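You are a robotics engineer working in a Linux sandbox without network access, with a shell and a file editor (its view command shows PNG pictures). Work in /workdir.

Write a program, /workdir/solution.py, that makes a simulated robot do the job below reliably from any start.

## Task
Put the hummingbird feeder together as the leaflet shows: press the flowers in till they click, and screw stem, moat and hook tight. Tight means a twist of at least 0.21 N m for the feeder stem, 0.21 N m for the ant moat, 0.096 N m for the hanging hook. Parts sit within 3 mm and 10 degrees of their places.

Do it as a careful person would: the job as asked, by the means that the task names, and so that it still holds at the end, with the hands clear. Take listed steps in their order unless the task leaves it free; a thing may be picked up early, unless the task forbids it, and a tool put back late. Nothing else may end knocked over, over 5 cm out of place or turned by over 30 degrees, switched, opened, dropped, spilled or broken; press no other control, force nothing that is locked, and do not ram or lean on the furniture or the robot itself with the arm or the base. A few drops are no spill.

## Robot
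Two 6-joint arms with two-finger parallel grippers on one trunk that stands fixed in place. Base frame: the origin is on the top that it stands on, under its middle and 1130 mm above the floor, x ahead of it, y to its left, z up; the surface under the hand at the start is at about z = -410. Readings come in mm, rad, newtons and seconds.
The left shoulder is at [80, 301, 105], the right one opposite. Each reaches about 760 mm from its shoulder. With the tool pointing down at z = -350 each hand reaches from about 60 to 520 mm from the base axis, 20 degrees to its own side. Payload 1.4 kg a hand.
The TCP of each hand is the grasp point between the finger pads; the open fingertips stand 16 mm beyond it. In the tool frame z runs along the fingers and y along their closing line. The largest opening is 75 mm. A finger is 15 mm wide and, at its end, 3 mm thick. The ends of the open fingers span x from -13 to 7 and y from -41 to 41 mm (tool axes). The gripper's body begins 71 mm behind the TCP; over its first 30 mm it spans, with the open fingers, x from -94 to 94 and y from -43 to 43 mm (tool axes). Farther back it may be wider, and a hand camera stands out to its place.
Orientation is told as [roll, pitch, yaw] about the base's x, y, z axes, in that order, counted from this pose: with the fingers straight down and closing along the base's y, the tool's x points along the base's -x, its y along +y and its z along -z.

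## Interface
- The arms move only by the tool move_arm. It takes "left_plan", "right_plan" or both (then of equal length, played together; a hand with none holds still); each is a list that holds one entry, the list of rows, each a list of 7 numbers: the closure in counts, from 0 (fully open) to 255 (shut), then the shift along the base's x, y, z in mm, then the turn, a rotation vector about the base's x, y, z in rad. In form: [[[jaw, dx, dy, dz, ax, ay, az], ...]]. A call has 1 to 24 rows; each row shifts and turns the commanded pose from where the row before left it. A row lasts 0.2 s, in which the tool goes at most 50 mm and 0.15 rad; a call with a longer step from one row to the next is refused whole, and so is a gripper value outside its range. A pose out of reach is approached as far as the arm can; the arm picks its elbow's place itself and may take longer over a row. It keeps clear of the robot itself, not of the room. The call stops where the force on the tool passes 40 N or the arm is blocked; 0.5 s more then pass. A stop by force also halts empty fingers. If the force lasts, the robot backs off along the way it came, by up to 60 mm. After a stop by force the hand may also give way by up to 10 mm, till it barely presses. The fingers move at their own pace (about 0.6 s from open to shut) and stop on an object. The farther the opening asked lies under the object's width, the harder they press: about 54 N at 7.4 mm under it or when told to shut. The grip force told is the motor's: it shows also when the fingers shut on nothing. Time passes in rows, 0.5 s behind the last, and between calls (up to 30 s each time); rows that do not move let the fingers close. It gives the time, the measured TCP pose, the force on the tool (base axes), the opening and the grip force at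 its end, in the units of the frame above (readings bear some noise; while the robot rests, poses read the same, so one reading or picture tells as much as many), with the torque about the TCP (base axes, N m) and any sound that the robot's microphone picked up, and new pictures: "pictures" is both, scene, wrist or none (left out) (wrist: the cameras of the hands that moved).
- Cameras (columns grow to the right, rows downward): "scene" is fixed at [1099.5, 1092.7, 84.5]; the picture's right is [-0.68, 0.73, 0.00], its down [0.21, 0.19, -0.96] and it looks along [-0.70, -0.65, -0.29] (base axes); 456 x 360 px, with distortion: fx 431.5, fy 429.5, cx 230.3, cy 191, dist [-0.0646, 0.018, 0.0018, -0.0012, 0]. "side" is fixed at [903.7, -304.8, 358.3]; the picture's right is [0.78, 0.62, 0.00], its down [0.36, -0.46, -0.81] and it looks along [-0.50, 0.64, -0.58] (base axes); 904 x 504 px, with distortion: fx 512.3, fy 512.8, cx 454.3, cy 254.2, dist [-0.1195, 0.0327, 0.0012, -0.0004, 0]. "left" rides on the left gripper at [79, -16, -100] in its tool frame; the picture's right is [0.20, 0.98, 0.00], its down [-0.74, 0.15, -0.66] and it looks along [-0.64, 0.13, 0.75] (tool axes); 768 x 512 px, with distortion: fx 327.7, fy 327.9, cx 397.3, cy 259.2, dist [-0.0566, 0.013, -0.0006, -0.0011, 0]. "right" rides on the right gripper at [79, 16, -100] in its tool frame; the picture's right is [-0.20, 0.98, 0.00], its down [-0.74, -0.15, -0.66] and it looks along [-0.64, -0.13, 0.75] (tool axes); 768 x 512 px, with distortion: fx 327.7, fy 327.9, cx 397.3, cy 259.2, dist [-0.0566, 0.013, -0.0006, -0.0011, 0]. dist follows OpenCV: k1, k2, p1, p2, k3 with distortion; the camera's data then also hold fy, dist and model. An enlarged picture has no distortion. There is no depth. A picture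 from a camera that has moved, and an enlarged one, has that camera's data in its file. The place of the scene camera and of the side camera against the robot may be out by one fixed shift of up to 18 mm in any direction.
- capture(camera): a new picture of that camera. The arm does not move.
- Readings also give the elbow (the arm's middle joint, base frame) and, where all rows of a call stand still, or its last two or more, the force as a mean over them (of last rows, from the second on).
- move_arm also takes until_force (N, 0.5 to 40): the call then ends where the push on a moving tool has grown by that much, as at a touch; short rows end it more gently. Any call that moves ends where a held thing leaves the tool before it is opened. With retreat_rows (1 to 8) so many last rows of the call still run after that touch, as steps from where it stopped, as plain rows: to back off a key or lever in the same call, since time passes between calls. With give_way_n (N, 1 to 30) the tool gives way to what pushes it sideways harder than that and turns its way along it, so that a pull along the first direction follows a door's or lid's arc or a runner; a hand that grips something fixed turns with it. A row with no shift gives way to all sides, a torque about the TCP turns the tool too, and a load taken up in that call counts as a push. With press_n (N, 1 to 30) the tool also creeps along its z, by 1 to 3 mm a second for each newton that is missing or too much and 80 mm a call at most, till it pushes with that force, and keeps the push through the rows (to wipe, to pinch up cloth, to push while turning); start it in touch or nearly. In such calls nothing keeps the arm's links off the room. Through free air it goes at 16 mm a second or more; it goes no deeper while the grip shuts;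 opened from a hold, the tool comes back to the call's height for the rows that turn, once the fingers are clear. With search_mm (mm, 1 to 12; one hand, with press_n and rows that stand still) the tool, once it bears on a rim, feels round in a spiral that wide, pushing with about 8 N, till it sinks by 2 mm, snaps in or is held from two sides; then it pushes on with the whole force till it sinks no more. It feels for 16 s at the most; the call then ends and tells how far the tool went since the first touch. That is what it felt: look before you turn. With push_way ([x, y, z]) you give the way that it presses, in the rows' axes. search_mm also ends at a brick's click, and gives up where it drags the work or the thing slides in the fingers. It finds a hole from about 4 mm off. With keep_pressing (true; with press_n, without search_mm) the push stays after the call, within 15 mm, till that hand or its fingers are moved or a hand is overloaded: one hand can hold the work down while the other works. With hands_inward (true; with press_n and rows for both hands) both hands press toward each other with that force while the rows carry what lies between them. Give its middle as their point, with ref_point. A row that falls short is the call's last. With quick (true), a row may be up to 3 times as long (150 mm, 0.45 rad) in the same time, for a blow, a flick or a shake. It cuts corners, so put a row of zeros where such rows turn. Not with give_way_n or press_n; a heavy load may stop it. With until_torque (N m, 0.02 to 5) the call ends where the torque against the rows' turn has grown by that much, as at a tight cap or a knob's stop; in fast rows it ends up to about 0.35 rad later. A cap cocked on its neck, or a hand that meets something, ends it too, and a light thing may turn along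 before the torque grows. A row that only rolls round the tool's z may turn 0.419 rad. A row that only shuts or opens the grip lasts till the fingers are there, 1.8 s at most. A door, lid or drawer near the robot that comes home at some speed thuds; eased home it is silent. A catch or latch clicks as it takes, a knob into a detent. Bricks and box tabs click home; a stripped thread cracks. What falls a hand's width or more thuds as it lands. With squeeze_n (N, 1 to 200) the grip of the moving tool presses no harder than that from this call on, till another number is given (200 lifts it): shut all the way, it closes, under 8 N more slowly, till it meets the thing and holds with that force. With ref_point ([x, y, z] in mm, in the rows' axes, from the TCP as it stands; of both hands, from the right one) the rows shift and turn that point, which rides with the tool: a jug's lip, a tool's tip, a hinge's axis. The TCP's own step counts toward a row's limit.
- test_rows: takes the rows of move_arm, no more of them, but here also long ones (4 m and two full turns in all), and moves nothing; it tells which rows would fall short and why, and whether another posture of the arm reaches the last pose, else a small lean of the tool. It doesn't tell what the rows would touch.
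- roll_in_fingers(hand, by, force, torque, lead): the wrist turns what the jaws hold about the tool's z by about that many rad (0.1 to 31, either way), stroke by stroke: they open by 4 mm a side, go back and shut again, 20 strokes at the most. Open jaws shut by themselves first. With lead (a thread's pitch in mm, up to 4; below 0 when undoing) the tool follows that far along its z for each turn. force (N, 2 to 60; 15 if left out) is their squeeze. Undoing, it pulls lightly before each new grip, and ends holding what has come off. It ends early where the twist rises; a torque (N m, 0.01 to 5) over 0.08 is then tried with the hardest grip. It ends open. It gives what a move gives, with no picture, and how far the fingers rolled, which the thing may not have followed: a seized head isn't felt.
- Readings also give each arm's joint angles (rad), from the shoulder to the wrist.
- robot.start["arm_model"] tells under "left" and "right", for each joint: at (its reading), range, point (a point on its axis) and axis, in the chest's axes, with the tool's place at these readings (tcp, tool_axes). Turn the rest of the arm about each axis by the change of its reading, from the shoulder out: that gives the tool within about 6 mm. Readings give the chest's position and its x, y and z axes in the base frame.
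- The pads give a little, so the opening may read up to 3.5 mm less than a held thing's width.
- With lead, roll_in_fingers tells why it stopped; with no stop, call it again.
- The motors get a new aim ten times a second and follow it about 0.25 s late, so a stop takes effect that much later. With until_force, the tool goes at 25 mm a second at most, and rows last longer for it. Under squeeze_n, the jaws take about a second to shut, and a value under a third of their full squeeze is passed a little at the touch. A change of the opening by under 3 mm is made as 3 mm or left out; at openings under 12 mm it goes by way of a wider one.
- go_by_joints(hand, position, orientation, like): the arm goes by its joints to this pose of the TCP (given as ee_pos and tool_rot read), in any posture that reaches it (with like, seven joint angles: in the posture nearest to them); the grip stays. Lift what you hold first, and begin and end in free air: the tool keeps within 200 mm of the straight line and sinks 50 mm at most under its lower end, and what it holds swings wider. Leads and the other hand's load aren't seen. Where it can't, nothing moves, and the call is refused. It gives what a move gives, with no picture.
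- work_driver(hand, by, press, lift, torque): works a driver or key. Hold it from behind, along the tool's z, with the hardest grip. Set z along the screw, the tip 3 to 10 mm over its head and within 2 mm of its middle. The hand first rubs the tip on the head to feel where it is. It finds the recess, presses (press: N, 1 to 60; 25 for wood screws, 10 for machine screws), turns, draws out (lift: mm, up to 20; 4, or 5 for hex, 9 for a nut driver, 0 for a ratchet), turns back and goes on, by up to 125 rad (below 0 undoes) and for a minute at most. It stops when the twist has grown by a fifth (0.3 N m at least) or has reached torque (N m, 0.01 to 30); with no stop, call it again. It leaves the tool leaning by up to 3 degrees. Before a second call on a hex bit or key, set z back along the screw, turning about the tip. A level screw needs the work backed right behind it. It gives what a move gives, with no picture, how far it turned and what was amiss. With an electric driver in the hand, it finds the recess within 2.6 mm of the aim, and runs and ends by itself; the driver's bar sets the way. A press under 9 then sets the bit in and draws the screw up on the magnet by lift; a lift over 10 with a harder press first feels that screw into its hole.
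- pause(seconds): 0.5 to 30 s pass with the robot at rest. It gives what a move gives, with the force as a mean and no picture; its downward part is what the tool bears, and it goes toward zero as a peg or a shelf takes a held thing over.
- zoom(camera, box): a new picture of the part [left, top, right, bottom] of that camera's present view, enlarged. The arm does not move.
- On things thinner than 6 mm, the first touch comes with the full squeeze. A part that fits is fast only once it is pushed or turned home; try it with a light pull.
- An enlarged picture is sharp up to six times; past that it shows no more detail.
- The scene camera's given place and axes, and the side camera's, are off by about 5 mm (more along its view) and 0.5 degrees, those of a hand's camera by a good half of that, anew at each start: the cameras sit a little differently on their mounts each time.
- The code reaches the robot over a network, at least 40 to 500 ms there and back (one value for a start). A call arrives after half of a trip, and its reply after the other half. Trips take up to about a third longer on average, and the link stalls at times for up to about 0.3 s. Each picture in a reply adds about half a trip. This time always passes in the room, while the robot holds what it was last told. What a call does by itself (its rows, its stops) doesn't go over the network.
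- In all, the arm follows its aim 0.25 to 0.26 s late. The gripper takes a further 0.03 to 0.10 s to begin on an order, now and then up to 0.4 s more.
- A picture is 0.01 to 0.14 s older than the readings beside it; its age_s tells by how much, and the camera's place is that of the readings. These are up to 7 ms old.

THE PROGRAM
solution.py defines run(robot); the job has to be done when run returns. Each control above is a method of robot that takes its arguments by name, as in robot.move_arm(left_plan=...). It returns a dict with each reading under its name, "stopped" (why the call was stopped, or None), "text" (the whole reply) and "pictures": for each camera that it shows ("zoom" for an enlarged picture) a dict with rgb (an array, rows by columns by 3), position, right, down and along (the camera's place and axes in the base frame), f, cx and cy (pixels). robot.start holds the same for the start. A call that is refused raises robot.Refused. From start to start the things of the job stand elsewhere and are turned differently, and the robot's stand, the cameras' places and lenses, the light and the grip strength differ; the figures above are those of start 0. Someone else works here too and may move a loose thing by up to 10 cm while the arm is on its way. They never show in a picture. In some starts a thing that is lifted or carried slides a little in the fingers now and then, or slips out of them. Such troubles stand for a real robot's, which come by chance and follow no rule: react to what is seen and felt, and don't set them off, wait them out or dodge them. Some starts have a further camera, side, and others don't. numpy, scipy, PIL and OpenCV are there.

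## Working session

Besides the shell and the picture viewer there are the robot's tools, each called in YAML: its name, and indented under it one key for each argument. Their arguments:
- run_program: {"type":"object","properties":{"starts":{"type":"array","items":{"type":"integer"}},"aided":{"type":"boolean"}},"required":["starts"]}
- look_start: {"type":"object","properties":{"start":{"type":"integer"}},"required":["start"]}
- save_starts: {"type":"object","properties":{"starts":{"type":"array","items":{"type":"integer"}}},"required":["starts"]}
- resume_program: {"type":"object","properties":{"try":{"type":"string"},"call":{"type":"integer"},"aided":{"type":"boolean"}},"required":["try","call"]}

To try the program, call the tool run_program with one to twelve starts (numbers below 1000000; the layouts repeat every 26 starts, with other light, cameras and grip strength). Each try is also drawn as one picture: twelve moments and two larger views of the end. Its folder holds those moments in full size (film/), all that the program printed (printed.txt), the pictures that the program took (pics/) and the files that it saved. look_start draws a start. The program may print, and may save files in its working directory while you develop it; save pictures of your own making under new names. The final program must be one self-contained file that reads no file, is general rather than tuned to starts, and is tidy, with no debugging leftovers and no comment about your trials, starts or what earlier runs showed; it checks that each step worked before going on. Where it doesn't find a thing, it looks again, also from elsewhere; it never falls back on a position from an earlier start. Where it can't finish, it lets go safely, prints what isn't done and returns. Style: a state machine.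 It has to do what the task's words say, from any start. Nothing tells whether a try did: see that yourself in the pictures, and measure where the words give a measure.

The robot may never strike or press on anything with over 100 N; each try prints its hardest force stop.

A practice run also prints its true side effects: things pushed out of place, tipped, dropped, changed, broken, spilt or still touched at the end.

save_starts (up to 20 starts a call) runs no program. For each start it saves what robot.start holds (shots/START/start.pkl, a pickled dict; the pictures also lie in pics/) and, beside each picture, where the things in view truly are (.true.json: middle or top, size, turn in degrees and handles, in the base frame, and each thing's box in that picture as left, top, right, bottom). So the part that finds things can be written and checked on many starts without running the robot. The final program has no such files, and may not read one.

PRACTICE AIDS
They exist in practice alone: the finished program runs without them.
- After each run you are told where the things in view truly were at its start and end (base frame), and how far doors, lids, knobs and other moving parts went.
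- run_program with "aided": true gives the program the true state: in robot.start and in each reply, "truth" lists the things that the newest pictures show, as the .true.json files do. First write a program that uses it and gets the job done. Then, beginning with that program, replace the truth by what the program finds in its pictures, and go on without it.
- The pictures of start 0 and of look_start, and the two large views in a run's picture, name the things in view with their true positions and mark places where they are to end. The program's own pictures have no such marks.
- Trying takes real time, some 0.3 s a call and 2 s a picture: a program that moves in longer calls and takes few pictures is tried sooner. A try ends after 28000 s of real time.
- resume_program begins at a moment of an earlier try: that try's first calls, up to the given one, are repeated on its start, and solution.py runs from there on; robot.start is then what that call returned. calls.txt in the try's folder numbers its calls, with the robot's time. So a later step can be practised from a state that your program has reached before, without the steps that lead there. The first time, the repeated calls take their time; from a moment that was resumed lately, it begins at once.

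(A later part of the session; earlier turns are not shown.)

View /workdir/pics/s1.png

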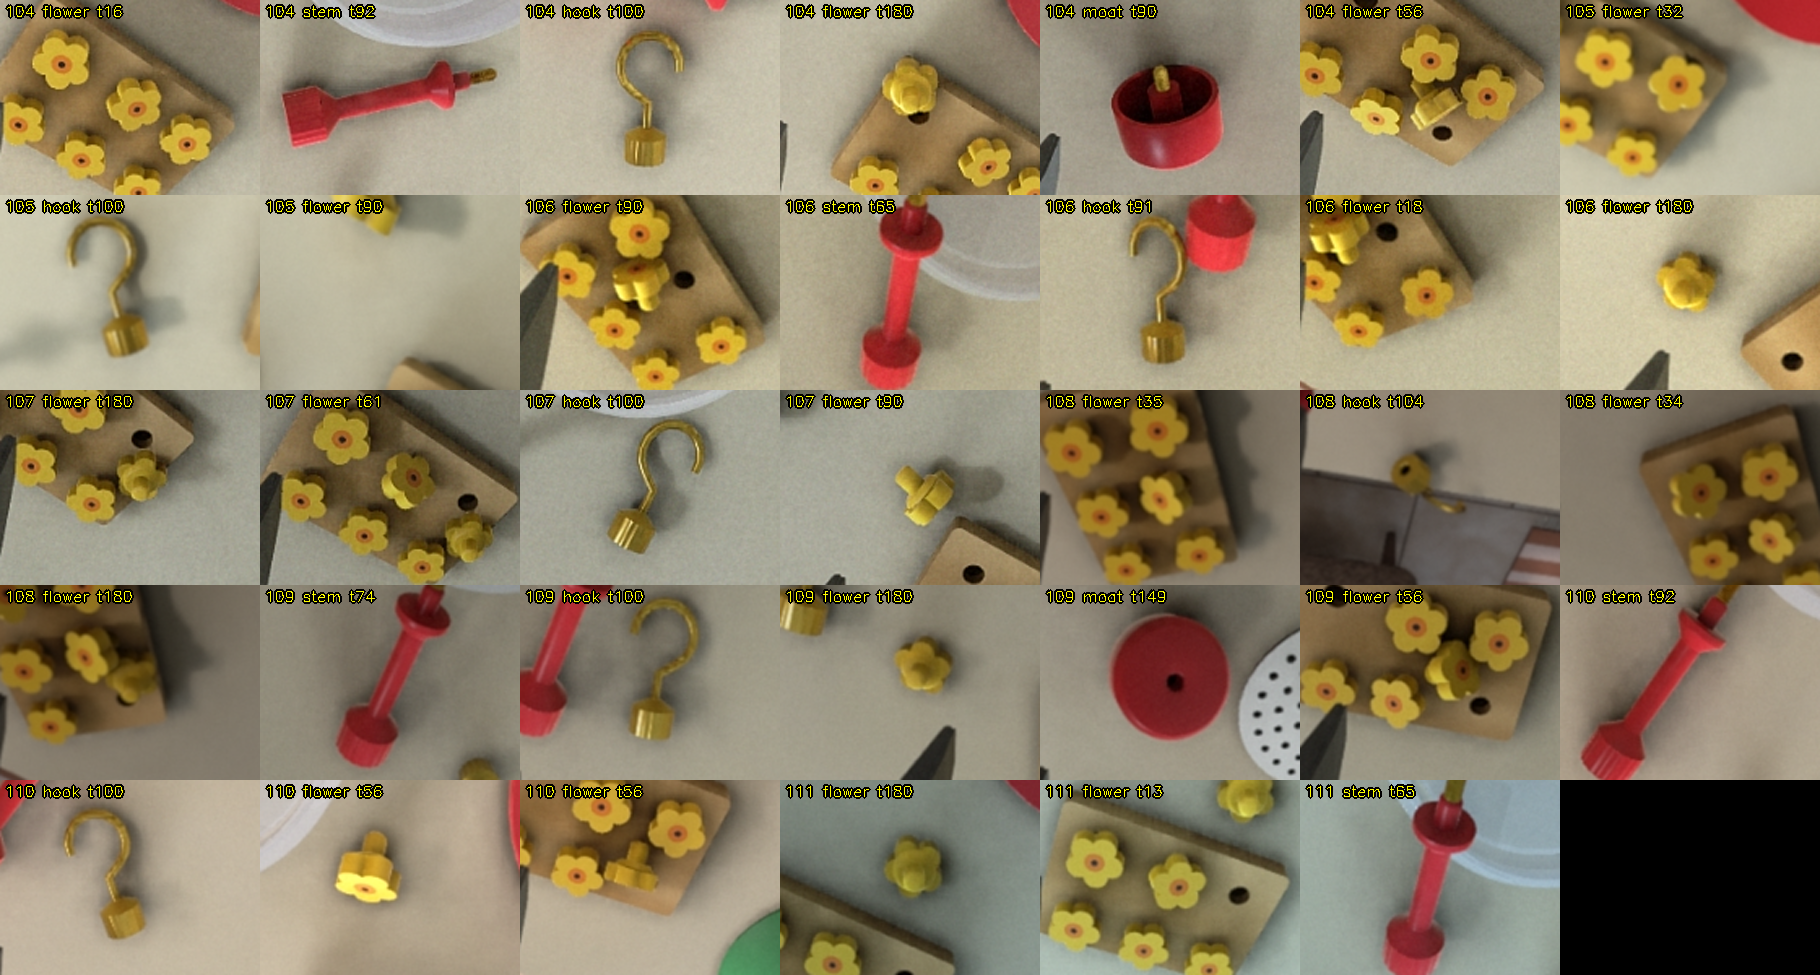

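```bash
cd /workdir/dev; wc -l p*.py; cat p10_geom.py p20_parts.py p25_steps.py
```

```text
   99 p10_geom.py
  168 p20_parts.py
    9 p25_steps.py
  300 p30_vision.py
  154 p40_arm.py
  197 p50_hand.py
   96 p60_survey.py
  136 p70_plan.py
  116 p80_bench.py
  426 p90_job.py
   10 pics.py
   12 prof.py
 1723 total
import copy
import enum
import functools
import itertools
from collections import namedtuple

import cv2
import numpy as np
from scipy.optimize import least_squares
from scipy.spatial import ConvexHull
from scipy.spatial.transform import Rotation

UP = np.array([0.0, 0.0, 1.0])
DOWNWARD = np.diag([-1.0, 1.0, -1.0])      # tool axes with the fingers straight down
TABLE_Z = -410.0


# ---------------------------------------------------------------- geometry

def unit(v):
    v = np.asarray(v, float)
    return v / np.maximum(np.linalg.norm(v, axis=-1, keepdims=True), 1e-12)


def turn(rotvec):
    return cv2.Rodrigues(np.asarray(rotvec, float))[0]


def rotvec(matrix):
    return Rotation.from_matrix(matrix).as_rotvec()


def turn_onto(a, b):
    """The shortest turn that takes direction a to direction b."""
    axis = np.cross(a, b)
    return turn(unit(axis) * np.arctan2(np.linalg.norm(axis), np.dot(a, b)))


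def wrap(angle, period=2 * np.pi):
    return (angle + period / 2) % period - period / 2


def squared_up(columns):
    """The turn nearest to three roughly orthogonal axes."""
    u, _, v = np.linalg.svd(np.transpose(columns))
    return u @ v


def but(things, *left_out):
    return [thing for thing in things if thing not in left_out]


def circle(radius, z, count):
    angles = np.arange(count) * 2 * np.pi / count
    return np.c_[radius * np.cos(angles), radius * np.sin(angles), np.full(count, z)]


class Pose:
    """A rigid placement: axes R and origin p."""

    def __init__(self, p=(0, 0, 0), R=None):
        self.p = np.array(p, float)
        self.R = np.eye(3) if R is None else np.array(R, float)

    def __matmul__(self, other):
        R = self.R @ other.R
        return Pose(self.p + self.R @ other.p, 1.5 * R - 0.5 * R @ R.T @ R)     # keeps the axes square

    def __call__(self, points):
        return np.asarray(points, float) @ self.R.T + self.p

    @property
    def inverse(self):
        return Pose(-self.R.T @ self.p, self.R.T)

    @property
    def axis(self):
        return self.R[:, 2]

    @property
    def spin(self):
        return np.arctan2(self.R[1, 0], self.R[0, 0])

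    def levelled(self, about=None):
        return self.turned(turn_onto(self.axis, UP), about)

    def shifted(self, shift):
        return Pose(self.p + shift, self.R)

    def turned(self, R, about=None):
        about = self.p if about is None else about
        return Pose(about + R @ (self.p - about), R @ self.R)

    def nudged(self, step):
        return Pose(self.p + step[:3], turn(step[3:]) @ self.R)

    def step_to(self, other):
        return np.r_[other.p - self.p, rotvec(other.R @ self.R.T)]


# ---------------------------------------------------------------- the parts

# Colours are given relative to the table top's.
COLOURS = {
    "table": (1.0, 1.0, 1.0), "red": (0.9, 0.25, 0.32), "green": (0.3, 0.65, 0.45),
    "yellow": (1.15, 0.97, 0.38), "orange": (1.1, 0.6, 0.25), "brass": (0.75, 0.6, 0.22),
    "white": (1.15, 1.22, 1.38), "clear": (0.95, 1.0, 1.09), "dark": (0.25, 0.22, 0.25),
    "wood": (0.8, 0.65, 0.45),
}
COLOUR_NAMES = list(COLOURS)
PORTS = circle(40, 10, 6)                  # the mouths of the cover's holes


def lathe(colour, *outline, at=(0.0, 0.0)):
    """Segments (x, y, r0, z0, r1, z1, colour) of a surface turned about a vertical axis."""
    return [(*at, *a, *b, COLOUR_NAMES.index(colour)) for a, b in zip(outline, outline[1:])]


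def stud(z, length):
    return lathe("brass", (2.9, z), (2.9, z + length - 1), (2, z + length), (0, z + length))


def petals():
    return sum((lathe("yellow", (0, 12.8), (5.3, 12.8), (5.3, 21), (0, 21), at=point[:2])
                for point in circle(7.3, 0, 5)), [])


# Each shape stands on its own z = 0, sizes in mm.
SHAPES = {name: np.array(segments) for name, segments in {
    "dish": lathe("clear", (56, 0), (60, 3), (60, 13), (66, 15), (66, 17), (60, 17), (60, 34),
                  (58, 34), (58, 3), (0, 3))
    + lathe("red", (11.8, 3), (11.8, 10), (8, 10), (8, 47), (5.5, 50), (0, 50)) + stud(50, 12),
    "ring": lathe("red", (62.2, 0), (64.8, 0), (65.6, 2), (65.6, 10), (65, 11), (61.7, 11),
                  (61.7, 2), (62.2, 0))
    + lathe("red", (86.4, 0), (90.3, 0), (90.3, 4), (89.3, 5), (86, 5), (86.4, 0)),
    "guard": lathe("white", (8.5, 0), (52, 0), (52, 3), (13, 3), (13, 15), (12, 16), (8.5, 16),
                   (8.5, 0)),
    "cover": lathe("red", (8.5, 6.2), (56, 6.2), (56, 0), (57.5, 0), (57.5, 6), (64, 6), (64, 9),
                   (63, 10), (14, 10), (14, 23), (13, 24), (8.5, 24), (8.5, 6.2)),
    "flower": lathe("yellow", (0, 0), (4, 0), (4.5, 1), (4.5, 12.8))
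    + lathe("yellow", (5, 21), (0, 21)) + petals()
    + lathe("orange", (4.5, 21.1), (0, 21.1)) + lathe("dark", (1.5, 21.2), (0, 21.2)),
    "stem": lathe("red", (0, 0), (12.5, 0), (13, 15), (5, 23), (5, 67), (11, 73), (11, 75), (4, 75),
                  (4, 85), (0, 85)) + stud(85, 12),
    "shade": lathe("green", (4.6, 22), (67, 0), (69, 0), (69, 1.5), (40, 16), (13, 25), (13, 34),
                   (4.6, 34), (4.6, 22)),
    "moat": lathe("red", (0, 0), (21, 0), (24, 3), (24, 25), (23, 26), (21.5, 26), (21.5, 3), (7, 3),
                  (7, 29), (0, 29)) + stud(29, 10),
    "hook": lathe("brass", (0, 0), (9.7, 0), (10, 12.5), (1.8, 15.5), (1.8, 27), (0, 27)),
}.items()}

# What tells how a part is turned: points, the colour they have or lack, and the part's symmetry.
WIRE = np.array([(13.2 * np.cos(a), 0, 44 + 13.2 * np.sin(a)) for a in np.linspace(-1.1, 3.2, 24)])
WIRE_BALL = np.vstack([WIRE @ turn(UP * angle).T for angle in np.arange(8) * np.pi / 4])
MARKS = {
    "ring": (np.vstack([circle(r, 4, 6) for r in (72, 76, 80)]), "red", 1, 6),
    "cover": (np.vstack([circle(r, 8, 6) for r in (38.5, 40, 41.5)]), "red", -1, 6),
    "flower": (np.vstack([circle(r, 21, 5) for r in (10.5, 11.5)]), "yellow", 1, 5),
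    "hook": (WIRE, "brass", 1, 1),
}


@functools.cache
def surface(kind):
    """Points all over a shape, for telling what the hand would touch."""
    points = [WIRE_BALL] if kind == "hook" else []
    for x, y, r0, z0, r1, z1, _ in SHAPES[kind]:
        for r, z in np.linspace((r0, z0), (r1, z1), int(np.hypot(r1 - r0, z1 - z0) / 7) + 2):
            points.append(circle(r, z, int(min(2 * r, 8 + r)) + 1) + [x, y, 0])
    return np.unique(np.vstack(points).round(1), axis=0)


class Part:
    def __init__(self, kind, pose):
        self.kind = kind
        self.pose = pose
        self.shape = SHAPES[kind]
        self.height = self.shape[:, [3, 5]].max()
        self.radius = np.max(self.shape[:, [2, 4]].max(1) + np.hypot(*self.shape[:, :2].T))
        self.size = np.hypot(self.radius, self.height / 2)
        self.ported = False

    def show_ports(self):
        """Adds the holes to the cover's shape, once it is known how the cover is turned."""
        walls = [lathe("red", (4.8, 6.2), (4.8, 9.4), (5.4, 10), at=point[:2]) for point in PORTS]
        self.shape, self.ported = np.vstack([SHAPES[self.kind], *walls]), True

    @property
    def middle(self):
        return self.pose([0, 0, self.height / 2])

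    def cast(self, eye, rays):
        """How far each ray from eye runs till it meets the part, and the colour there."""
        x, y, r0, z0, r1, z1, colour = self.shape.T
        o = self.pose.inverse(eye)
        d = rays @ self.pose.R
        dx, dy, dz = d[:, :1], d[:, 1:2], d[:, 2:]
        ox, oy = o[0] - x, o[1] - y
        flat = z0 == z1
        slope = (r1 - r0) / np.where(flat, 1, z1 - z0)
        radius = r0 + slope * (o[2] - z0)
        a = dx ** 2 + dy ** 2 - (slope * dz) ** 2
        b = ox * dx + oy * dy - radius * slope * dz
        c = ox ** 2 + oy ** 2 - radius ** 2
        with np.errstate(divide="ignore", invalid="ignore"):
            t = (z0 - o[2]) / dz
            where = ox + t * dx + 1j * (oy + t * dy)
            hit = flat & (t > 0) & ((np.abs(where) - r0) * (np.abs(where) - r1) <= 0)
            if self.ported:
                folded = np.abs(where) * np.exp(1j * wrap(np.angle(where), np.pi / 3))
                hit &= np.abs(folded - PORTS[0, 0]) > np.where(z0 < 10, 4.8, 5.4)
            reach = np.where(hit, t, np.inf)
            root = np.sqrt(b * b - a * c)
            for t in ((-b - root) / a, (-b + root) / a):
                z = o[2] + t * dz
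                hit = ~flat & (t > 0) & ((z - z0) * (z - z1) <= 0)
                reach = np.minimum(reach, np.where(hit, t, np.inf))
        return reach.min(1), colour[reach.argmin(1)].astype(int)

    def contours(self, eye, spacing):
        """Points and tangents on the creases and on the outlines as seen from eye."""
        o = self.pose.inverse(eye)
        points, tangents = [], []
        rims = np.unique(np.r_[self.shape[:, :4], self.shape[:, [0, 1, 4, 5]]], axis=0)
        for x, y, r, z in rims[rims[:, 2] > 0]:
            a = np.linspace(0, 2 * np.pi, max(16, int(2 * np.pi * r / spacing)), endpoint=False)
            points.append(np.c_[x + r * np.cos(a), y + r * np.sin(a), 0 * a + z])
            tangents.append(np.c_[-np.sin(a), np.cos(a), 0 * a])
        for x, y, r0, z0, r1, z1, _ in self.shape:
            if z0 == z1:
                continue
            cosine = (r0 + (r1 - r0) / (z1 - z0) * (o[2] - z0)) / np.hypot(o[0] - x, o[1] - y)
            count = int(np.hypot(r1 - r0, z1 - z0) / spacing + 0.5)
            if abs(cosine) >= 1 or not count:
                continue
            share = (np.arange(count)[:, None] + 0.5) / count
            for side in (-1, 1):
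                a = np.arctan2(o[1] - y, o[0] - x) + side * np.arccos(cosine)
                ends = np.array([[x + r * np.cos(a), y + r * np.sin(a), z]
                                 for r, z in ((r0, z0), (r1, z1))])
                points.append(ends[0] + share * (ends[1] - ends[0]))
                tangents.append(np.tile(unit(ends[1] - ends[0]), (count, 1)))
        return self.pose(np.vstack(points)), np.vstack(tangents) @ self.pose.R.T


def extent(parts):
    """The middle and the radius of a ball round some parts."""
    largest = max(parts, key=lambda part: part.size)
    return largest.middle, max(np.hypot(np.linalg.norm(part.middle - largest.middle), part.size)
                               for part in parts)


def first_hit(parts, eye, rays):
    """Distance, colour and part index of what each ray meets first (the table if nothing)."""
    reach = np.full(len(rays), np.inf)
    colour = np.zeros(len(rays), int)
    which = np.full(len(rays), -1)
    for index, part in enumerate(parts):
        miss = np.linalg.norm(np.cross(rays, part.middle - eye), axis=1)
        near = np.flatnonzero(miss < part.size + 1)
        if len(near):
            t, c = part.cast(eye, rays[near])
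            nearer = t < reach[near]
            hit = near[nearer]
            reach[hit], colour[hit], which[hit] = t[nearer], c[nearer], index
    return reach, colour, which


# The leaflet's steps. Heights are those of a part's foot over the dish's: where it meets its mate,
# where it comes to rest when slid on, and where it is home. twist is what counts as tight.
Step = namedtuple("Step", "kind entry rest home twist")
STEPS = [Step("ring", 34, 18, 18, 0), Step("guard", 50, 10, 10, 0), Step("cover", 44, 28, 28, 0),
         *[Step("flower", 38.5, 30, 29, 0)] * len(PORTS),
         Step("stem", 62, 55, 52, 0.21), Step("shade", 127, 105, 105, 0),
         Step("moat", 149, 142, 139, 0.21), Step("hook", 178, 174, 168, 0.096)]
PITCH = 1.0
```

```bash
cd /workdir/dev; cat p30_vision.py
```

```text
# ---------------------------------------------------------------- pictures

def tone(colour):
    """Hue shares and a lightly weighted brightness, so that shadows change it little."""
    total = colour.sum(-1, keepdims=True) + 0.06
    return np.concatenate([(colour + 0.02) / total, 0.08 * np.log(total)], -1)


TONES = tone(np.array(list(COLOURS.values())))
ALIKE = {"yellow": ["brass"], "brass": ["yellow"], "white": ["clear"], "clear": ["white"]}


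class View:
    """One picture with its camera; colours are relative to the table top's."""

    def __init__(self, picture, pose, table_colour):
        self.pose = pose
        self.focal = np.array([picture["f"], picture.get("fy", picture["f"])])
        self.centre = np.array([picture["cx"], picture["cy"]])
        self.dist = np.array(picture.get("dist", np.zeros(5)), float)
        self.colour = cv2.GaussianBlur(picture["rgb"].astype(np.float32), (0, 0), 0.8)
        self.colour /= np.float32(table_colour)
        self.size = np.array(self.colour.shape[1::-1])
        self.hidden = np.zeros(self.colour.shape[:2], np.uint8)
        scores = tone(self.colour) @ np.float32(TONES.T) - np.float32((TONES ** 2).sum(1) / 2)
        self.nearest = scores.argmax(-1).astype(np.uint8)

    def project(self, points):
        q = self.pose.inverse(points)
        depth = np.maximum(q[..., 2], 1.0)
        x, y = np.clip(q[..., 0] / depth, -3, 3), np.clip(q[..., 1] / depth, -3, 3)
        k1, k2, p1, p2, k3 = self.dist
        r2 = x * x + y * y
        gain = 1 + r2 * (k1 + r2 * (k2 + r2 * k3))
        return self.centre + self.focal * np.stack(
            [x * gain + 2 * p1 * x * y + p2 * (r2 + 2 * x * x),
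             y * gain + 2 * p2 * x * y + p1 * (r2 + 2 * y * y)], -1)

    def rays(self, pixels):
        matrix = np.diag([*self.focal, 1.0])
        matrix[:2, 2] = self.centre
        flat = cv2.undistortPoints(np.reshape(pixels, (-1, 1, 2)).astype(float), matrix, self.dist)
        return unit(np.c_[flat[:, 0], np.ones(len(flat))] @ self.pose.R.T)

    def scale(self, point):
        """Pixels to the millimetre at a point."""
        return self.focal[0] / max(self.pose.inverse(point)[2], 20.0)

    def frames(self, point, margin):
        """Whether a point lies in the picture, or less than margin (mm) outside it."""
        beyond = np.abs(self.project(point) - self.size / 2) - self.size / 2
        return self.pose.inverse(point)[2] > 40 and beyond.max() < margin * self.scale(point)

    def shows(self, pixels):
        inside = np.all((pixels >= 2) & (pixels < self.size - 3), axis=-1)
        u, v = np.moveaxis(np.clip(pixels, 0, self.size - 1).astype(int), -1, 0)
        return inside & (self.hidden[v, u] == 0)

    def sample(self, pixels):
        """Colours at a two-dimensional array of pixels."""
        return cv2.remap(self.colour, pixels.astype(np.float32), None, cv2.INTER_LINEAR,
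                         borderMode=cv2.BORDER_REPLICATE)

    def hide(self, points):
        """Leaves out of account what lies behind the hull of these points."""
        if np.all(self.pose.inverse(points)[:, 2] > 5):
            outline = cv2.convexHull(self.project(points).round().astype(np.int32))
            cv2.fillConvexPoly(self.hidden, outline, 1)
            cv2.polylines(self.hidden, [outline], True, 1, 4)

    def copy(self):
        view = copy.copy(self)
        view.hidden = self.hidden.copy()
        return view

    def without(self, parts):
        view = self.copy()
        for part in parts:
            view.hide(part.contours(self.pose.p, 8.0)[0])
        return view

    def has_colour(self, points, name, strictly=False):
        """For each point: 1 if it is seen in that colour, -1 if in another, 0 if it is not seen."""
        right = np.isin(COLOUR_NAMES, [name] + ([] if strictly else ALIKE.get(name, [])))
        pixels = self.project(points) + 0.5
        u, v = np.moveaxis(np.clip(pixels, 0, self.size - 1).astype(int), -1, 0)
        return np.where(right[self.nearest[v, u]], 1, -1) * self.shows(pixels)


def spot(view, parts, radius, step=3.0):
    """Finds the level shift, within radius, for which the colours of some parts agree best.

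    Returns that shift and the agreement, which is 1 at best.
    """
    eye, (middle, size) = view.pose.p, extent(parts)
    across = turn_onto(UP, unit(middle - eye))[:, :2]
    grid = np.mgrid[-1:1:48j, -1:1:48j].reshape(2, -1).T
    rays = unit(middle + 1.1 * (size + 6) * grid @ across.T - eye)
    reach, colour, _ = first_hit(parts, eye, rays)
    hit = np.isfinite(reach)
    border = cv2.dilate(np.uint8(hit.reshape(48, 48)), np.ones((7, 7), np.uint8)).ravel() > hit
    points = eye + rays * np.where(hit, reach, np.linalg.norm(middle - eye))[:, None]
    colours, counts = np.unique(colour[hit], return_counts=True)
    groups = [(hit & (colour == c), c, np.sqrt(n)) for c, n in zip(colours, counts) if n > 8]
    total = sum(weight for *_, weight in groups)
    groups.append((border, colours[counts.argmax()], -total))
    offsets = np.arange(-(radius // step), radius // step + 1) * step
    shifts = np.stack(np.meshgrid(offsets, offsets, 0), -1).reshape(-1, 3)
    score = np.zeros(len(shifts))
    for chosen, c, weight in groups:
        probes = points[chosen]
        if len(probes):
            probes = probes[np.linspace(0, len(probes) - 1, min(len(probes), 50)).astype(int)]
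            agreement = view.has_colour(shifts[:, None] + probes, COLOUR_NAMES[c], weight < 0)
            score += weight * agreement.mean(1)
    score /= 2 * total
    best = np.argmax(score - 0.03 * np.linalg.norm(shifts, axis=1) / radius)
    return shifts[best], score[best]


def find_spin(view, part):
    """Turns the part about its axis till its marks agree with the view; tells how well they do."""
    points, colour, sign, symmetry = MARKS[part.kind]
    angles = np.arange(60) * 2 * np.pi / 60 / symmetry
    turned = np.array([points @ turn(UP * angle).T for angle in angles])
    score = sign * view.has_colour(part.pose(turned), colour).mean(1)
    peak = np.maximum(0, score - (score.max() + np.median(score)) / 2)
    peak *= np.abs(wrap(symmetry * (angles - angles[score.argmax()]))) < 1.3
    angle = np.angle(np.sum(peak * np.exp(1j * symmetry * angles))) / symmetry
    part.pose = part.pose @ Pose(R=turn(UP * angle))
    return (score.max() - score.min()) / 2


class Edges:
    """The changes of colour that some parts should cause in a view, and where they do."""

    def __init__(self, view, parts, others, spacing):
        eye = view.pose.p
        found = [part.contours(eye, spacing) for part in parts]
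        points, tangents = (np.vstack(column) for column in zip(*found))
        seen = view.shows(view.project(points))
        points, tangents = points[seen], tangents[seen]
        across = unit(np.cross(points - eye, tangents))
        scene = [*parts, *others]
        t0, c0, _ = first_hit(scene, eye, unit(points - 0.08 * across - eye))
        t1, c1, _ = first_hit(scene, eye, unit(points + 0.08 * across - eye))
        keep = (c0 != c1) & (np.minimum(t0, t1) > np.linalg.norm(points - eye, axis=1) - 2)
        self.view = view
        self.points = points[keep]
        self.change = TONES[c1[keep]] - TONES[c0[keep]]
        along = unit(view.project(self.points + 0.1 * tangents[keep]) - view.project(self.points))
        normal = along[:, ::-1] * [1, -1]
        aside = view.project(self.points + 0.1 * across[keep]) - view.project(self.points)
        self.normal = normal * np.sign(np.sum(normal * aside, 1))[:, None]

    def search(self, reach):
        """Looks for each edge up to reach pixels to either side of where it should be."""
        view = self.view
        offsets = np.arange(-int(reach) - 5, int(reach) + 6)
        start = view.project(self.points)
        line = start[:, None] + offsets[:, None] * self.normal[:, None]
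        aside = 1.5 * (self.normal[:, ::-1] * [1, -1])[:, None]
        colour = sum(view.sample(line + k * aside) for k in (-1, 0, 1)) / 3
        strength = np.sum(self.change ** 2, 1)
        level = np.einsum("nsk,nk->ns", tone(colour), self.change / strength[:, None])
        rise = (level[:, 4:] - level[:, :-4])[:, 3:-3] * view.shows(line[:, 5:-5])
        best = np.argmax(np.minimum(rise, 0.7 + 0.1 * rise)
                         * np.exp(-0.5 * (offsets[5:-5] / (1.2 * reach)) ** 2), 1)
        rows = np.arange(len(best))[:, None]
        self.found = rise[rows[:, 0], best] > 0.22
        window = colour[rows, best[:, None] + np.arange(1, 10)] ** 2
        span = window[:, -1] - window[:, 0]
        share = np.einsum("nsk,nk->ns", window - window[:, :1], span)
        share = np.clip(share / (np.sum(span ** 2, 1)[:, None] + 1e-9), 0, 1)
        offset = offsets[5 + best] + 4.5 - share.sum(1)
        self.pixels = start + offset[:, None] * self.normal
        self.weight = self.found * np.minimum(1, strength / 0.12 ** 2)
        self.plainness = np.minimum(1, strength / 0.04 ** 2) ** 2

    def misfit(self, points):
        return np.sum((self.view.project(points) - self.pixels) * self.normal, 1)


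class Fit:
    """What a view tells of a pose: share and length of the edges that agree, and linear equations."""

    def __init__(self, pose, share=0.0, length=0.0, equations=np.zeros((7, 7))):
        self.pose, self.share, self.length = pose, share, length
        self.good = share > 0.5
        self.equations = np.linalg.qr(equations, mode="r")[:6]

    def misfit(self, pose):
        return self.equations @ np.r_[self.pose.step_to(pose), 1]

    def slopes_about(self, point):
        """How the misfit grows with a shift, and with a turn about a point."""
        shift, twist = self.equations[:, :3], self.equations[:, 3:6]
        return np.c_[shift, twist + np.cross(self.pose.p - point, shift)]


def fit(view, parts, others=(), slack=6.0, shift=10.0, tilt=0.05, spin=0.01):
    """Moves the parts as one body onto their edges in the view.

    slack is how far (mm) they may be off in the picture; shift (mm), tilt and spin (rad) tell how
    well their pose is known. The first part's pose stands for the whole.
    """
    first = parts[0].pose
    seats = [first.inverse @ part.pose for part in parts]
    scale = view.scale(first.p)
    prior = np.diag(np.r_[np.ones(3) / np.square(shift), np.ones(3) / tilt ** 2])
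    prior[3:, 3:] += np.outer(first.axis, first.axis) * (1 / spin ** 2 - 1 / tilt ** 2)
    spacing = np.clip(max(part.shape[:, 2].max() for part in parts) / 16, 0.8, 3.0)
    reach = max(slack * scale, 4)
    for _ in range(int(np.ceil(np.log(reach / 4) / np.log(1.7))) + 2):
        edges = Edges(view, parts, others, spacing)
        if len(edges.points) < 12:
            return Fit(first)
        edges.search(reach)
        pose = parts[0].pose
        local = pose.inverse(edges.points)
        for cutoff in np.geomspace(1.5 * reach, max(reach / 2.5, 2.5), 4):
            error = edges.misfit(pose(local))
            slopes = np.stack([edges.misfit(pose.nudged(step)(local)) - error
                               for step in 1e-4 * np.eye(6)], 1) / 1e-4
            weight = edges.weight * np.maximum(0, 1 - (error / cutoff) ** 2) ** 2
            weight = weight / (0.5 * cutoff) ** 2 * min(1, 60 / (weight.sum() + 1e-9))
            information = slopes.T @ (weight[:, None] * slopes) + prior
            pull = slopes.T @ (weight * error) + prior @ first.step_to(pose)
            pose = pose.nudged(-np.linalg.solve(information, pull))
        for part, seat in zip(parts, seats):
            part.pose = pose @ seat
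        reach = max(reach / 1.7, 4)
    error = edges.misfit(pose(local))
    agreeing = edges.plainness[edges.found & (np.abs(error) < max(1.5, 0.5 * scale))].sum()
    return Fit(pose, agreeing / edges.plainness.sum(), agreeing * spacing,
               np.sqrt(weight)[:, None] * np.c_[slopes, error])


def measure(view, part, others, radius, sink=0.3, tilt=0.008):
    """Fits a part that stands within radius of where it is thought to be.

    It is left where it was unless the fit is good.
    """
    before = part.pose
    if radius < 50 and not view.frames(part.middle, part.size / 3):
        return Fit(before)
    if radius > 4:
        shift, score = spot(view, [part], radius)
        if score < (0.35 if radius > 50 and part.radius < 30 else 0.15):
            return Fit(before)
        part.pose = before.shifted(shift)
    petalled = part.kind == "flower"
    if part.kind == "hook":
        view = view.copy()
        view.hide(part.pose(WIRE_BALL))
    for slack in (5.0, 1.5):
        if petalled:
            find_spin(view, part)
        result = fit(view, [part], others, slack, np.array([8, 8, sink]), tilt,
                     spin=0.2 if petalled else 0.01)
    if not result.good or result.length < 1.5 * part.radius:
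        part.pose = before
        return Fit(before)
    return result


def search(views, part, known, **leeway):
    """Seeks a part all over the table, apart from the known ones; returns a view that shows it."""
    found = []
    for view in views:
        masked = view.without(known)
        for x, y in itertools.product(range(250, 620, 120), range(-100, 870, 120)):
            trial = Part(part.kind, Pose([x, y, part.pose.p[2]], part.pose.R))
            if view.frames(trial.middle, 70):
                shift, score = spot(masked, [trial], 60, 4)
                found.append((score, trial.pose.shifted(shift), view))
    for score, pose, view in sorted(found, key=lambda entry: -entry[0])[:5]:
        trial = Part(part.kind, pose)
        if score > 0.35 and measure(view, trial, known, 0, **leeway).good:
            part.pose = trial.pose
            return view
    return None


def find_fingertip(view, point):
    """The pixel of a dark fingertip near a point; the view is given in tool axes."""
    y, z = np.mgrid[-9:9:0.1, -18:12:0.1]
    plane = point + np.stack([0 * y, y, z], -1)
    colour = view.sample(view.project(plane))
    level = np.minimum(colour.max(-1) + 2 * np.ptp(colour, axis=-1), 1.0)
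    dark = level < (np.percentile(level[:, :40], 20) + np.median(level[:, -40:])) / 2
    _, labels = cv2.connectedComponents(cv2.morphologyEx(np.uint8(dark), cv2.MORPH_OPEN,
                                                         np.ones((7, 7), np.uint8)))
    finger = labels == np.bincount(labels[:, :40].ravel(), dark[:, :40].ravel()).argmax()
    end = z[finger].max()
    cap = finger & (z > end - 0.8)
    if end > 11 or np.ptp(y[cap]) > 4.5:
        return None
    return view.project(point + [0, y[cap].mean(), end + 0.05])
```

```bash
cd /workdir/dev; cat p40_arm.py p50_hand.py
```

```text
# ---------------------------------------------------------------- the arm's build

REAL_JOINTS = [0, 1, 3, 4, 5, 6]
FINGERTIP = np.array([6.0, 1.6, 15.3])     # its corner on the camera's side, from the pad's middle
PAD_END = np.array([1.0, 0.0, 17.0])       # middle of the fingertips, as they meet things

# Convex pieces of one finger (y counts from its pad) and of the gripper's body, in tool axes.
KNEE = [(6, 0, -13), (6, 7, -13), (-30, 0, -13), (-30, 7, -13)]
FINGER = [np.array([(6, 0, 15.5), (6, 3.3, 15.5), (-4, 0, 15.5), (-4, 3.3, 15.5), *KNEE]),
          np.array([(5, 0, -71), (5, 25, -71), (5, 25, -52), (-70, 0, -45), (-70, 20, -62), *KNEE])]
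HOUSING = np.array([(x, y, z) for x in (-94, 7) for y in (-43, 43) for z in (-66, -100)])


def hand_pieces(opening):
    return [HOUSING] + [(piece + [0, opening / 2, 0]) * [1, side, 1]
                        for piece in FINGER for side in (-1, 1)]


def heading_of(tool):
    """The direction on the table at right angles to the closing line, away from the camera."""
    return np.arctan2(-tool.R[0, 1], tool.R[1, 1])


def tool_reading(reply, hand="left"):
    R = Rotation.from_euler("xyz", reply[hand + "_tool_rot"]).as_matrix()
    return Pose(reply[hand + "_ee_pos"], R @ DOWNWARD)


def camera_reading(picture):
    return Pose(picture["position"], squared_up([picture[k] for k in ("right", "down", "along")]))


class Chain:
    """The joints of the left arm as its own model tells them."""

    def __init__(self, start):
        model = start["arm_model"]["left"]
        chest = np.array(start["chest position"])
        self.zero, self.limits, points, axes = (
            np.array(model[key])[REAL_JOINTS] for key in ("at", "range", "point", "axis"))
        self.points, self.axes = points + chest, unit(axes)
        self.tool = Pose(model["tcp"] + chest, squared_up(model["tool_axes"]))

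    def frames(self, joints):
        """The tool's pose, and a point and the axis of each joint."""
        R, p = np.eye(3), np.zeros(3)
        points, axes = np.empty((2, 6, 3))
        for i, angle in enumerate(joints - self.zero):
            points[i], axes[i] = R @ self.points[i] + p, R @ self.axes[i]
            R = R @ turn(self.axes[i] * angle)
            p = points[i] - R @ self.points[i]
        return Pose(p, R) @ self.tool, points, axes

    def pose(self, joints):
        return self.frames(joints)[0]

    def torques(self, joints, point, force):
        """The torque (N m) that a force at a point puts on each joint."""
        _, points, axes = self.frames(joints)
        return np.cross(axes, point - points) @ force / 1000

    def weight(self, joints):
        """Roughly the torque that the arm's own weight puts on each joint."""
        tool, points, axes = self.frames(joints)
        middles = np.vstack([(points[1:4] + points[2:5]) / 2, points[5], points[5] + 40 * tool.axis])
        masses = np.array([1.5, 1.0, 0.45, 0.4, 0.6]) * (np.arange(1, 6) >= np.arange(6)[:, None])
        levers = np.cross(axes[:, None], middles - points[:, None])[..., 2]
        return -0.00981 * np.sum(masses * levers, 1)

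    def solve(self, pose, joints):
        """Joint angles for a tool pose, sought from the given ones; None if there are none."""
        for _ in range(25):
            tool, points, axes = self.frames(joints)
            error = tool.step_to(pose) * [1, 1, 1, 200, 200, 200]
            if np.abs(error).max() < 0.01:
                return joints
            slopes = np.vstack([np.cross(axes, tool.p - points).T, 200 * axes.T])
            step = slopes.T @ np.linalg.solve(slopes @ slopes.T + 9 * np.eye(6), error)
            joints = joints + step * min(1, 0.5 / np.abs(step).max())
            joints[2] = max(joints[2], 0.05)
        return None


class Build:
    """Where the tool and its camera truly are for given joint readings.

    The errors are: height and tilt of the stand, an offset for each joint, the sag of three joints
    per N m, the play of the first joint, and the camera's place on its mount.
    """

    EXPECTED = np.r_[np.zeros(9), 0, 0.0008, 0.012, 0.0023, np.zeros(6)]
    SPREAD = np.r_[10, 0.02, 0.02, 1e-4, [0.03] * 4, 0.1, 0.0005, 0.0005, 0.005, 0.001,
                   [3] * 3, [0.006] * 3]

    def __init__(self, chain, read_mount, errors=EXPECTED):
        self.chain, self.read_mount, self.errors = chain, read_mount, errors
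        self.stand = Pose((0, 0, errors[0])).turned(turn([*errors[1:3], 0]), chain.points[0])
        self.mount = read_mount.nudged(errors[13:])

    def bend(self, weight, lean):
        """What the joints stand beyond their readings."""
        errors = self.errors
        return errors[3:9] + np.r_[-errors[12] * lean, errors[9:12] * weight[1:4], 0, 0]

    def tool(self, joints, lean=0.0):
        return self.stand @ self.chain.pose(joints + self.bend(self.chain.weight(joints), lean))

    def solve(self, pose, near, lean=0.0, margin=0.02):
        """The joint readings that put the tool at a true pose; None if it is out of reach."""
        joints = self.chain.solve(self.stand.inverse @ pose, near)
        if joints is None:
            return None
        joints = joints - self.bend(self.chain.weight(joints), lean)
        low, high = self.chain.limits.T
        return joints if np.all((joints > low + margin) & (joints < high - margin)) else None


def calibrate(build, surveys, tips, places):
    """Fits the arm's errors and the parts' places to what the camera saw.

    surveys holds (joints, lean, camera pose assumed, {kind: Fit}), tips holds (view, point in the
    tool, pixel), places the rough position of each kind.
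    """
    kinds = list(places)
    count = len(Build.EXPECTED)
    jitter = np.r_[[0.4] * 3, [0.002] * 3]
    weights, whiteners = [], []
    for joints, _, camera, fits in surveys:
        weights.append(build.chain.weight(joints))
        slopes = np.vstack([fit.slopes_about(camera.p) for fit in fits.values()]) * jitter
        whiteners.append(np.linalg.inv(np.linalg.cholesky(np.eye(len(slopes)) + slopes @ slopes.T)))

    def unpack(values):
        spots = {kind: np.r_[xy, TABLE_Z] for kind, xy in zip(kinds, values[count:].reshape(-1, 2))}
        return Build(build.chain, build.read_mount, values[:count]), spots

    def misfit(values):
        trial, spots = unpack(values)
        rows = [(trial.errors - Build.EXPECTED) / Build.SPREAD]
        for (joints, lean, camera, fits), weight, whitener in zip(surveys, weights, whiteners):
            true = trial.stand @ build.chain.pose(joints + trial.bend(weight, lean)) @ trial.mount
            back = camera @ true.inverse
            rows.append(whitener @ np.concatenate([
                fit.misfit(back @ Pose(spots[kind], fit.pose.R)) for kind, fit in fits.items()]))
        for view, point, pixel in tips:
            view.pose = trial.mount
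            rows.append((view.project(point) - pixel) / (0.12 * view.scale(point)))
        return np.concatenate(rows)

    start = np.r_[build.errors, np.ravel([places[kind][:2] for kind in kinds])]
    scale = np.r_[Build.SPREAD, np.full(2 * len(kinds), 5.0)]
    result = least_squares(misfit, start, x_scale=scale, loss="soft_l1", f_scale=1.5, max_nfev=25)
    return *unpack(result.x), np.sqrt(np.mean(result.fun ** 2))

# ---------------------------------------------------------------- moving the hand

class Setback(Exception):
    """A step did not work out and has to be taken up again."""


class Hand:
    """The left arm, steered in true poses, with its gripper and camera."""

    TRAIL = np.array([4, 12, 6.5, 7, 5, 4]) / 1000     # how far each joint trails its command
    DRAW_IN = 4.0
    STIFFNESS = np.array([80, 80, 80, 10, 10, 10])     # N m per rad

    def __init__(self, robot):
        self.robot = robot
        start = robot.start
        self.chain = Chain(start)
        self.build = Build(self.chain,
                           tool_reading(start).inverse @ camera_reading(start["pictures"]["left"]))
        self.aim = self.goal = np.array(start["left_joint angles"])[REAL_JOINTS]
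        self.way = self.trim = np.zeros(6)
        self.lean = 0.0
        self.closure = 0.0
        self.sounds = ""
        self.table_colour = np.ones(3)
        self.read(start)

    def read(self, reply):
        joints = np.array(reply["left_joint angles"])[REAL_JOINTS]
        tool, points, axes = self.chain.frames(joints)
        slopes = np.vstack([np.cross(axes, tool.p - points).T / 0.15, axes.T / 0.001])
        error = tool.step_to(tool_reading(reply)) / np.repeat([0.15, 0.001], 3)
        joints += np.linalg.solve(slopes.T @ slopes + np.eye(6) / 0.0007 ** 2, slopes.T @ error)
        self.joints = joints
        self.opening = reply["left_grip_width"]
        self.twist = reply["left_ft_torque"][2]
        self.sounds += "".join(line for line in reply.get("text", "").splitlines()
                               if line.startswith("heard"))

    @property
    def pose(self):
        return self.build.tool(self.joints, self.lean)

    def command(self, aims, **options):
        """Commands the joints through the aims; tells whether the arm was left to do so."""
        last, rows, swivel = self.chain.pose(self.aim), [], self.joints[0]
        for aim in aims:
            if abs(aim[0] - swivel) > 0.008:
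                self.lean, swivel = np.sign(aim[0] - swivel), aim[0]
            goal = self.chain.pose(aim)
            length = np.linalg.norm(last.step_to(goal).reshape(2, 3), axis=1)
            for left in range(int(np.max(length / [48, 0.145])) + 1, 0, -1):
                step = last.step_to(goal) / left
                step = np.r_[step[:3].round(1), step[3:].round(3)]
                last = last.nudged(step)
                rows.append([self.closure, *step.tolist()])
        for first in range(0, len(rows), 24):
            reply = self.robot.move_arm(left_plan=[rows[first:first + 24]], **options)
            self.read(reply)
            if reply["stopped"] or "out of reach" in reply["text"]:
                self.aim = self.goal = self.joints
                self.way = self.trim = np.zeros(6)
                return False
        reached = self.chain.solve(last, aim)
        self.aim = aim if reached is None else reached
        return True

    def follow(self, path, press=0.0, **options):
        """Takes the joints through some postures, leading them by as much as they trail.

        With press, they are also led by what makes the tool bear down with that force.
        """
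        aims = []
        give = 1 / self.STIFFNESS + self.build.errors[[9, 9, 10, 11, 11, 11]]
        for joints in path:
            self.way = np.clip(self.way + (joints - self.goal) / 0.002, -1, 1)
            self.goal = joints
            load = self.chain.torques(joints, self.chain.pose(joints)(PAD_END), -press * UP)
            aims.append(joints + self.TRAIL * self.way + self.trim + give * load)
        return self.command(aims, **options)

    def go(self, path):
        """Follows a path on which nothing should be in the way."""
        if not path:
            raise Setback("the arm has no way there")
        if not self.follow(path):
            raise Setback("the arm was stopped on its way")

    def sweep(self, first, last):
        """The postures on the way from one to another by the joints."""
        poses = [self.chain.pose(joints) for joints in np.linspace(first, last, 9)]
        longest = np.max([np.linalg.norm(a.step_to(b).reshape(2, 3), axis=1)
                          for a, b in zip(poses, poses[1:])], 0)
        return list(np.linspace(first, last, int(8 * np.max(longest / [32, 0.11])) + 2)[1:])

    def through(self, joints, poses):
        """The postures that lead on from one through some poses; none if they are out of reach."""
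        path = [joints]
        for pose in poses:
            path.append(self.build.solve(pose, path[-1], self.lean, 0.0))
            if path[-1] is None:
                return []
        return path[1:]

    def line(self, joints, pose, stride):
        """The postures, stride mm apart, on a straight line to a pose."""
        start = self.build.tool(joints, self.lean)
        step = start.step_to(pose)
        count = int(max(np.linalg.norm(step[:3]) / stride, np.linalg.norm(step[3:]) / 0.1)) + 1
        return self.through(joints, [start.nudged(step * (i + 1) / count) for i in range(count)])

    def move(self, pose, stride=10.0):
        path = self.line(self.goal, pose, stride)
        self.go(path + path[-1:])

    def off(self, pose):
        """How far the tool is from a pose, in mm; height and turn count less."""
        return np.linalg.norm(self.pose.step_to(pose) * [1, 1, 0.4, 30, 30, 15])

    def come_down(self, pose, rise=9.0):
        """Comes down onto a pose in free air, each joint from one side, and learns from the miss."""
        top = self.line(self.goal, pose.shifted(UP * rise), 10)
        down = top and self.line(top[-1], pose, 3.1)
        if down:
            travel = down[-1] - top[-1]
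            sway = np.where(travel > 0.001, -1, 1) * np.maximum(0, 0.008 - np.abs(travel))
            down = top + [top[-1] + sway, top[-1]] + down + down[-1:] * 3
        self.go(down)
        miss = self.goal - self.joints
        note("  down", self.pose.step_to(pose)[:3], (self.trim * 1000).round(), self.way.round(1))
        trim = self.trim + (0.45 if np.abs(miss).max() < 0.02 else 0.9) * miss
        self.trim = np.clip(trim, -0.012, 0.012)
        self.aim = self.aim - (trim - self.trim)   # more than friction: the command has strayed

    def settle(self, pose, tolerance):
        for _ in range(4):
            if self.off(pose) > tolerance:
                self.come_down(pose)
        if self.off(pose) > tolerance + 2.5:
            raise Setback("the hand does not come to its place")

    def lift(self, height):
        """Goes straight up, by less if the arm does not reach so high.

        The arm draws in as its joints reverse, so it is aimed outward by as much.
        """
        outward = turn(UP * self.bearing(self.pose.p)) @ [self.DRAW_IN, 0, 0]
        for rise in np.arange(height, 0, -10):
            path = self.through(self.goal, [self.pose.shifted(outward + UP * z)
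                                            for z in np.linspace(min(8, rise), rise, int(rise / 10) + 1)])
            if path:
                return self.go(path + path[-1:])

    def relax(self):
        self.goal, self.way = self.joints, np.zeros(6)
        self.command([self.joints] * 2)

    def set_opening(self, opening):
        self.closure = float(np.clip(round(255 * (1 - opening / 75)), 0, 255))
        self.command([self.aim])

    def picture(self):
        return self.robot.capture(camera="left")["pictures"]["left"]

    def look(self):
        return self.view(self.picture(), self.pose, self.opening)

    def look_closer(self, view, point, radius):
        """An enlarged picture of what lies round a point in the present view."""
        half = np.clip(radius * view.scale(point), 43, 250) * np.array([1.5, 1])
        centre = np.clip(view.project(point), half, view.size - half)
        box = np.r_[centre - half, centre + half].astype(int).tolist()
        picture = self.robot.zoom(camera="left", box=box)["pictures"]["zoom"]
        return self.view(picture, self.pose, self.opening)

    def view(self, picture, tool, opening):
        """A picture with its true camera, and with the hand itself masked."""
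        view = View(picture, tool @ self.build.mount, self.table_colour)
        for piece in hand_pieces(opening):
            view.hide(tool(piece))
        return view

    def guess(self, pose):
        """A posture from which to seek the joints for a pose."""
        outward = self.bearing(pose.p)
        return np.array([-outward, 1.2, 1.3, 0.5, 1.57, wrap(heading_of(pose) - outward)])

    def posture(self, pose):
        return self.build.solve(pose, self.guess(pose))

    def bearing(self, point):
        x, y, _ = point - self.chain.points[0]
        return np.arctan2(y, x)

    def facing(self, point, yaw=0.0, tilt=0.0):
        return turn(UP * (self.bearing(point) + yaw)) @ turn([0, -tilt, 0]) @ DOWNWARD
```

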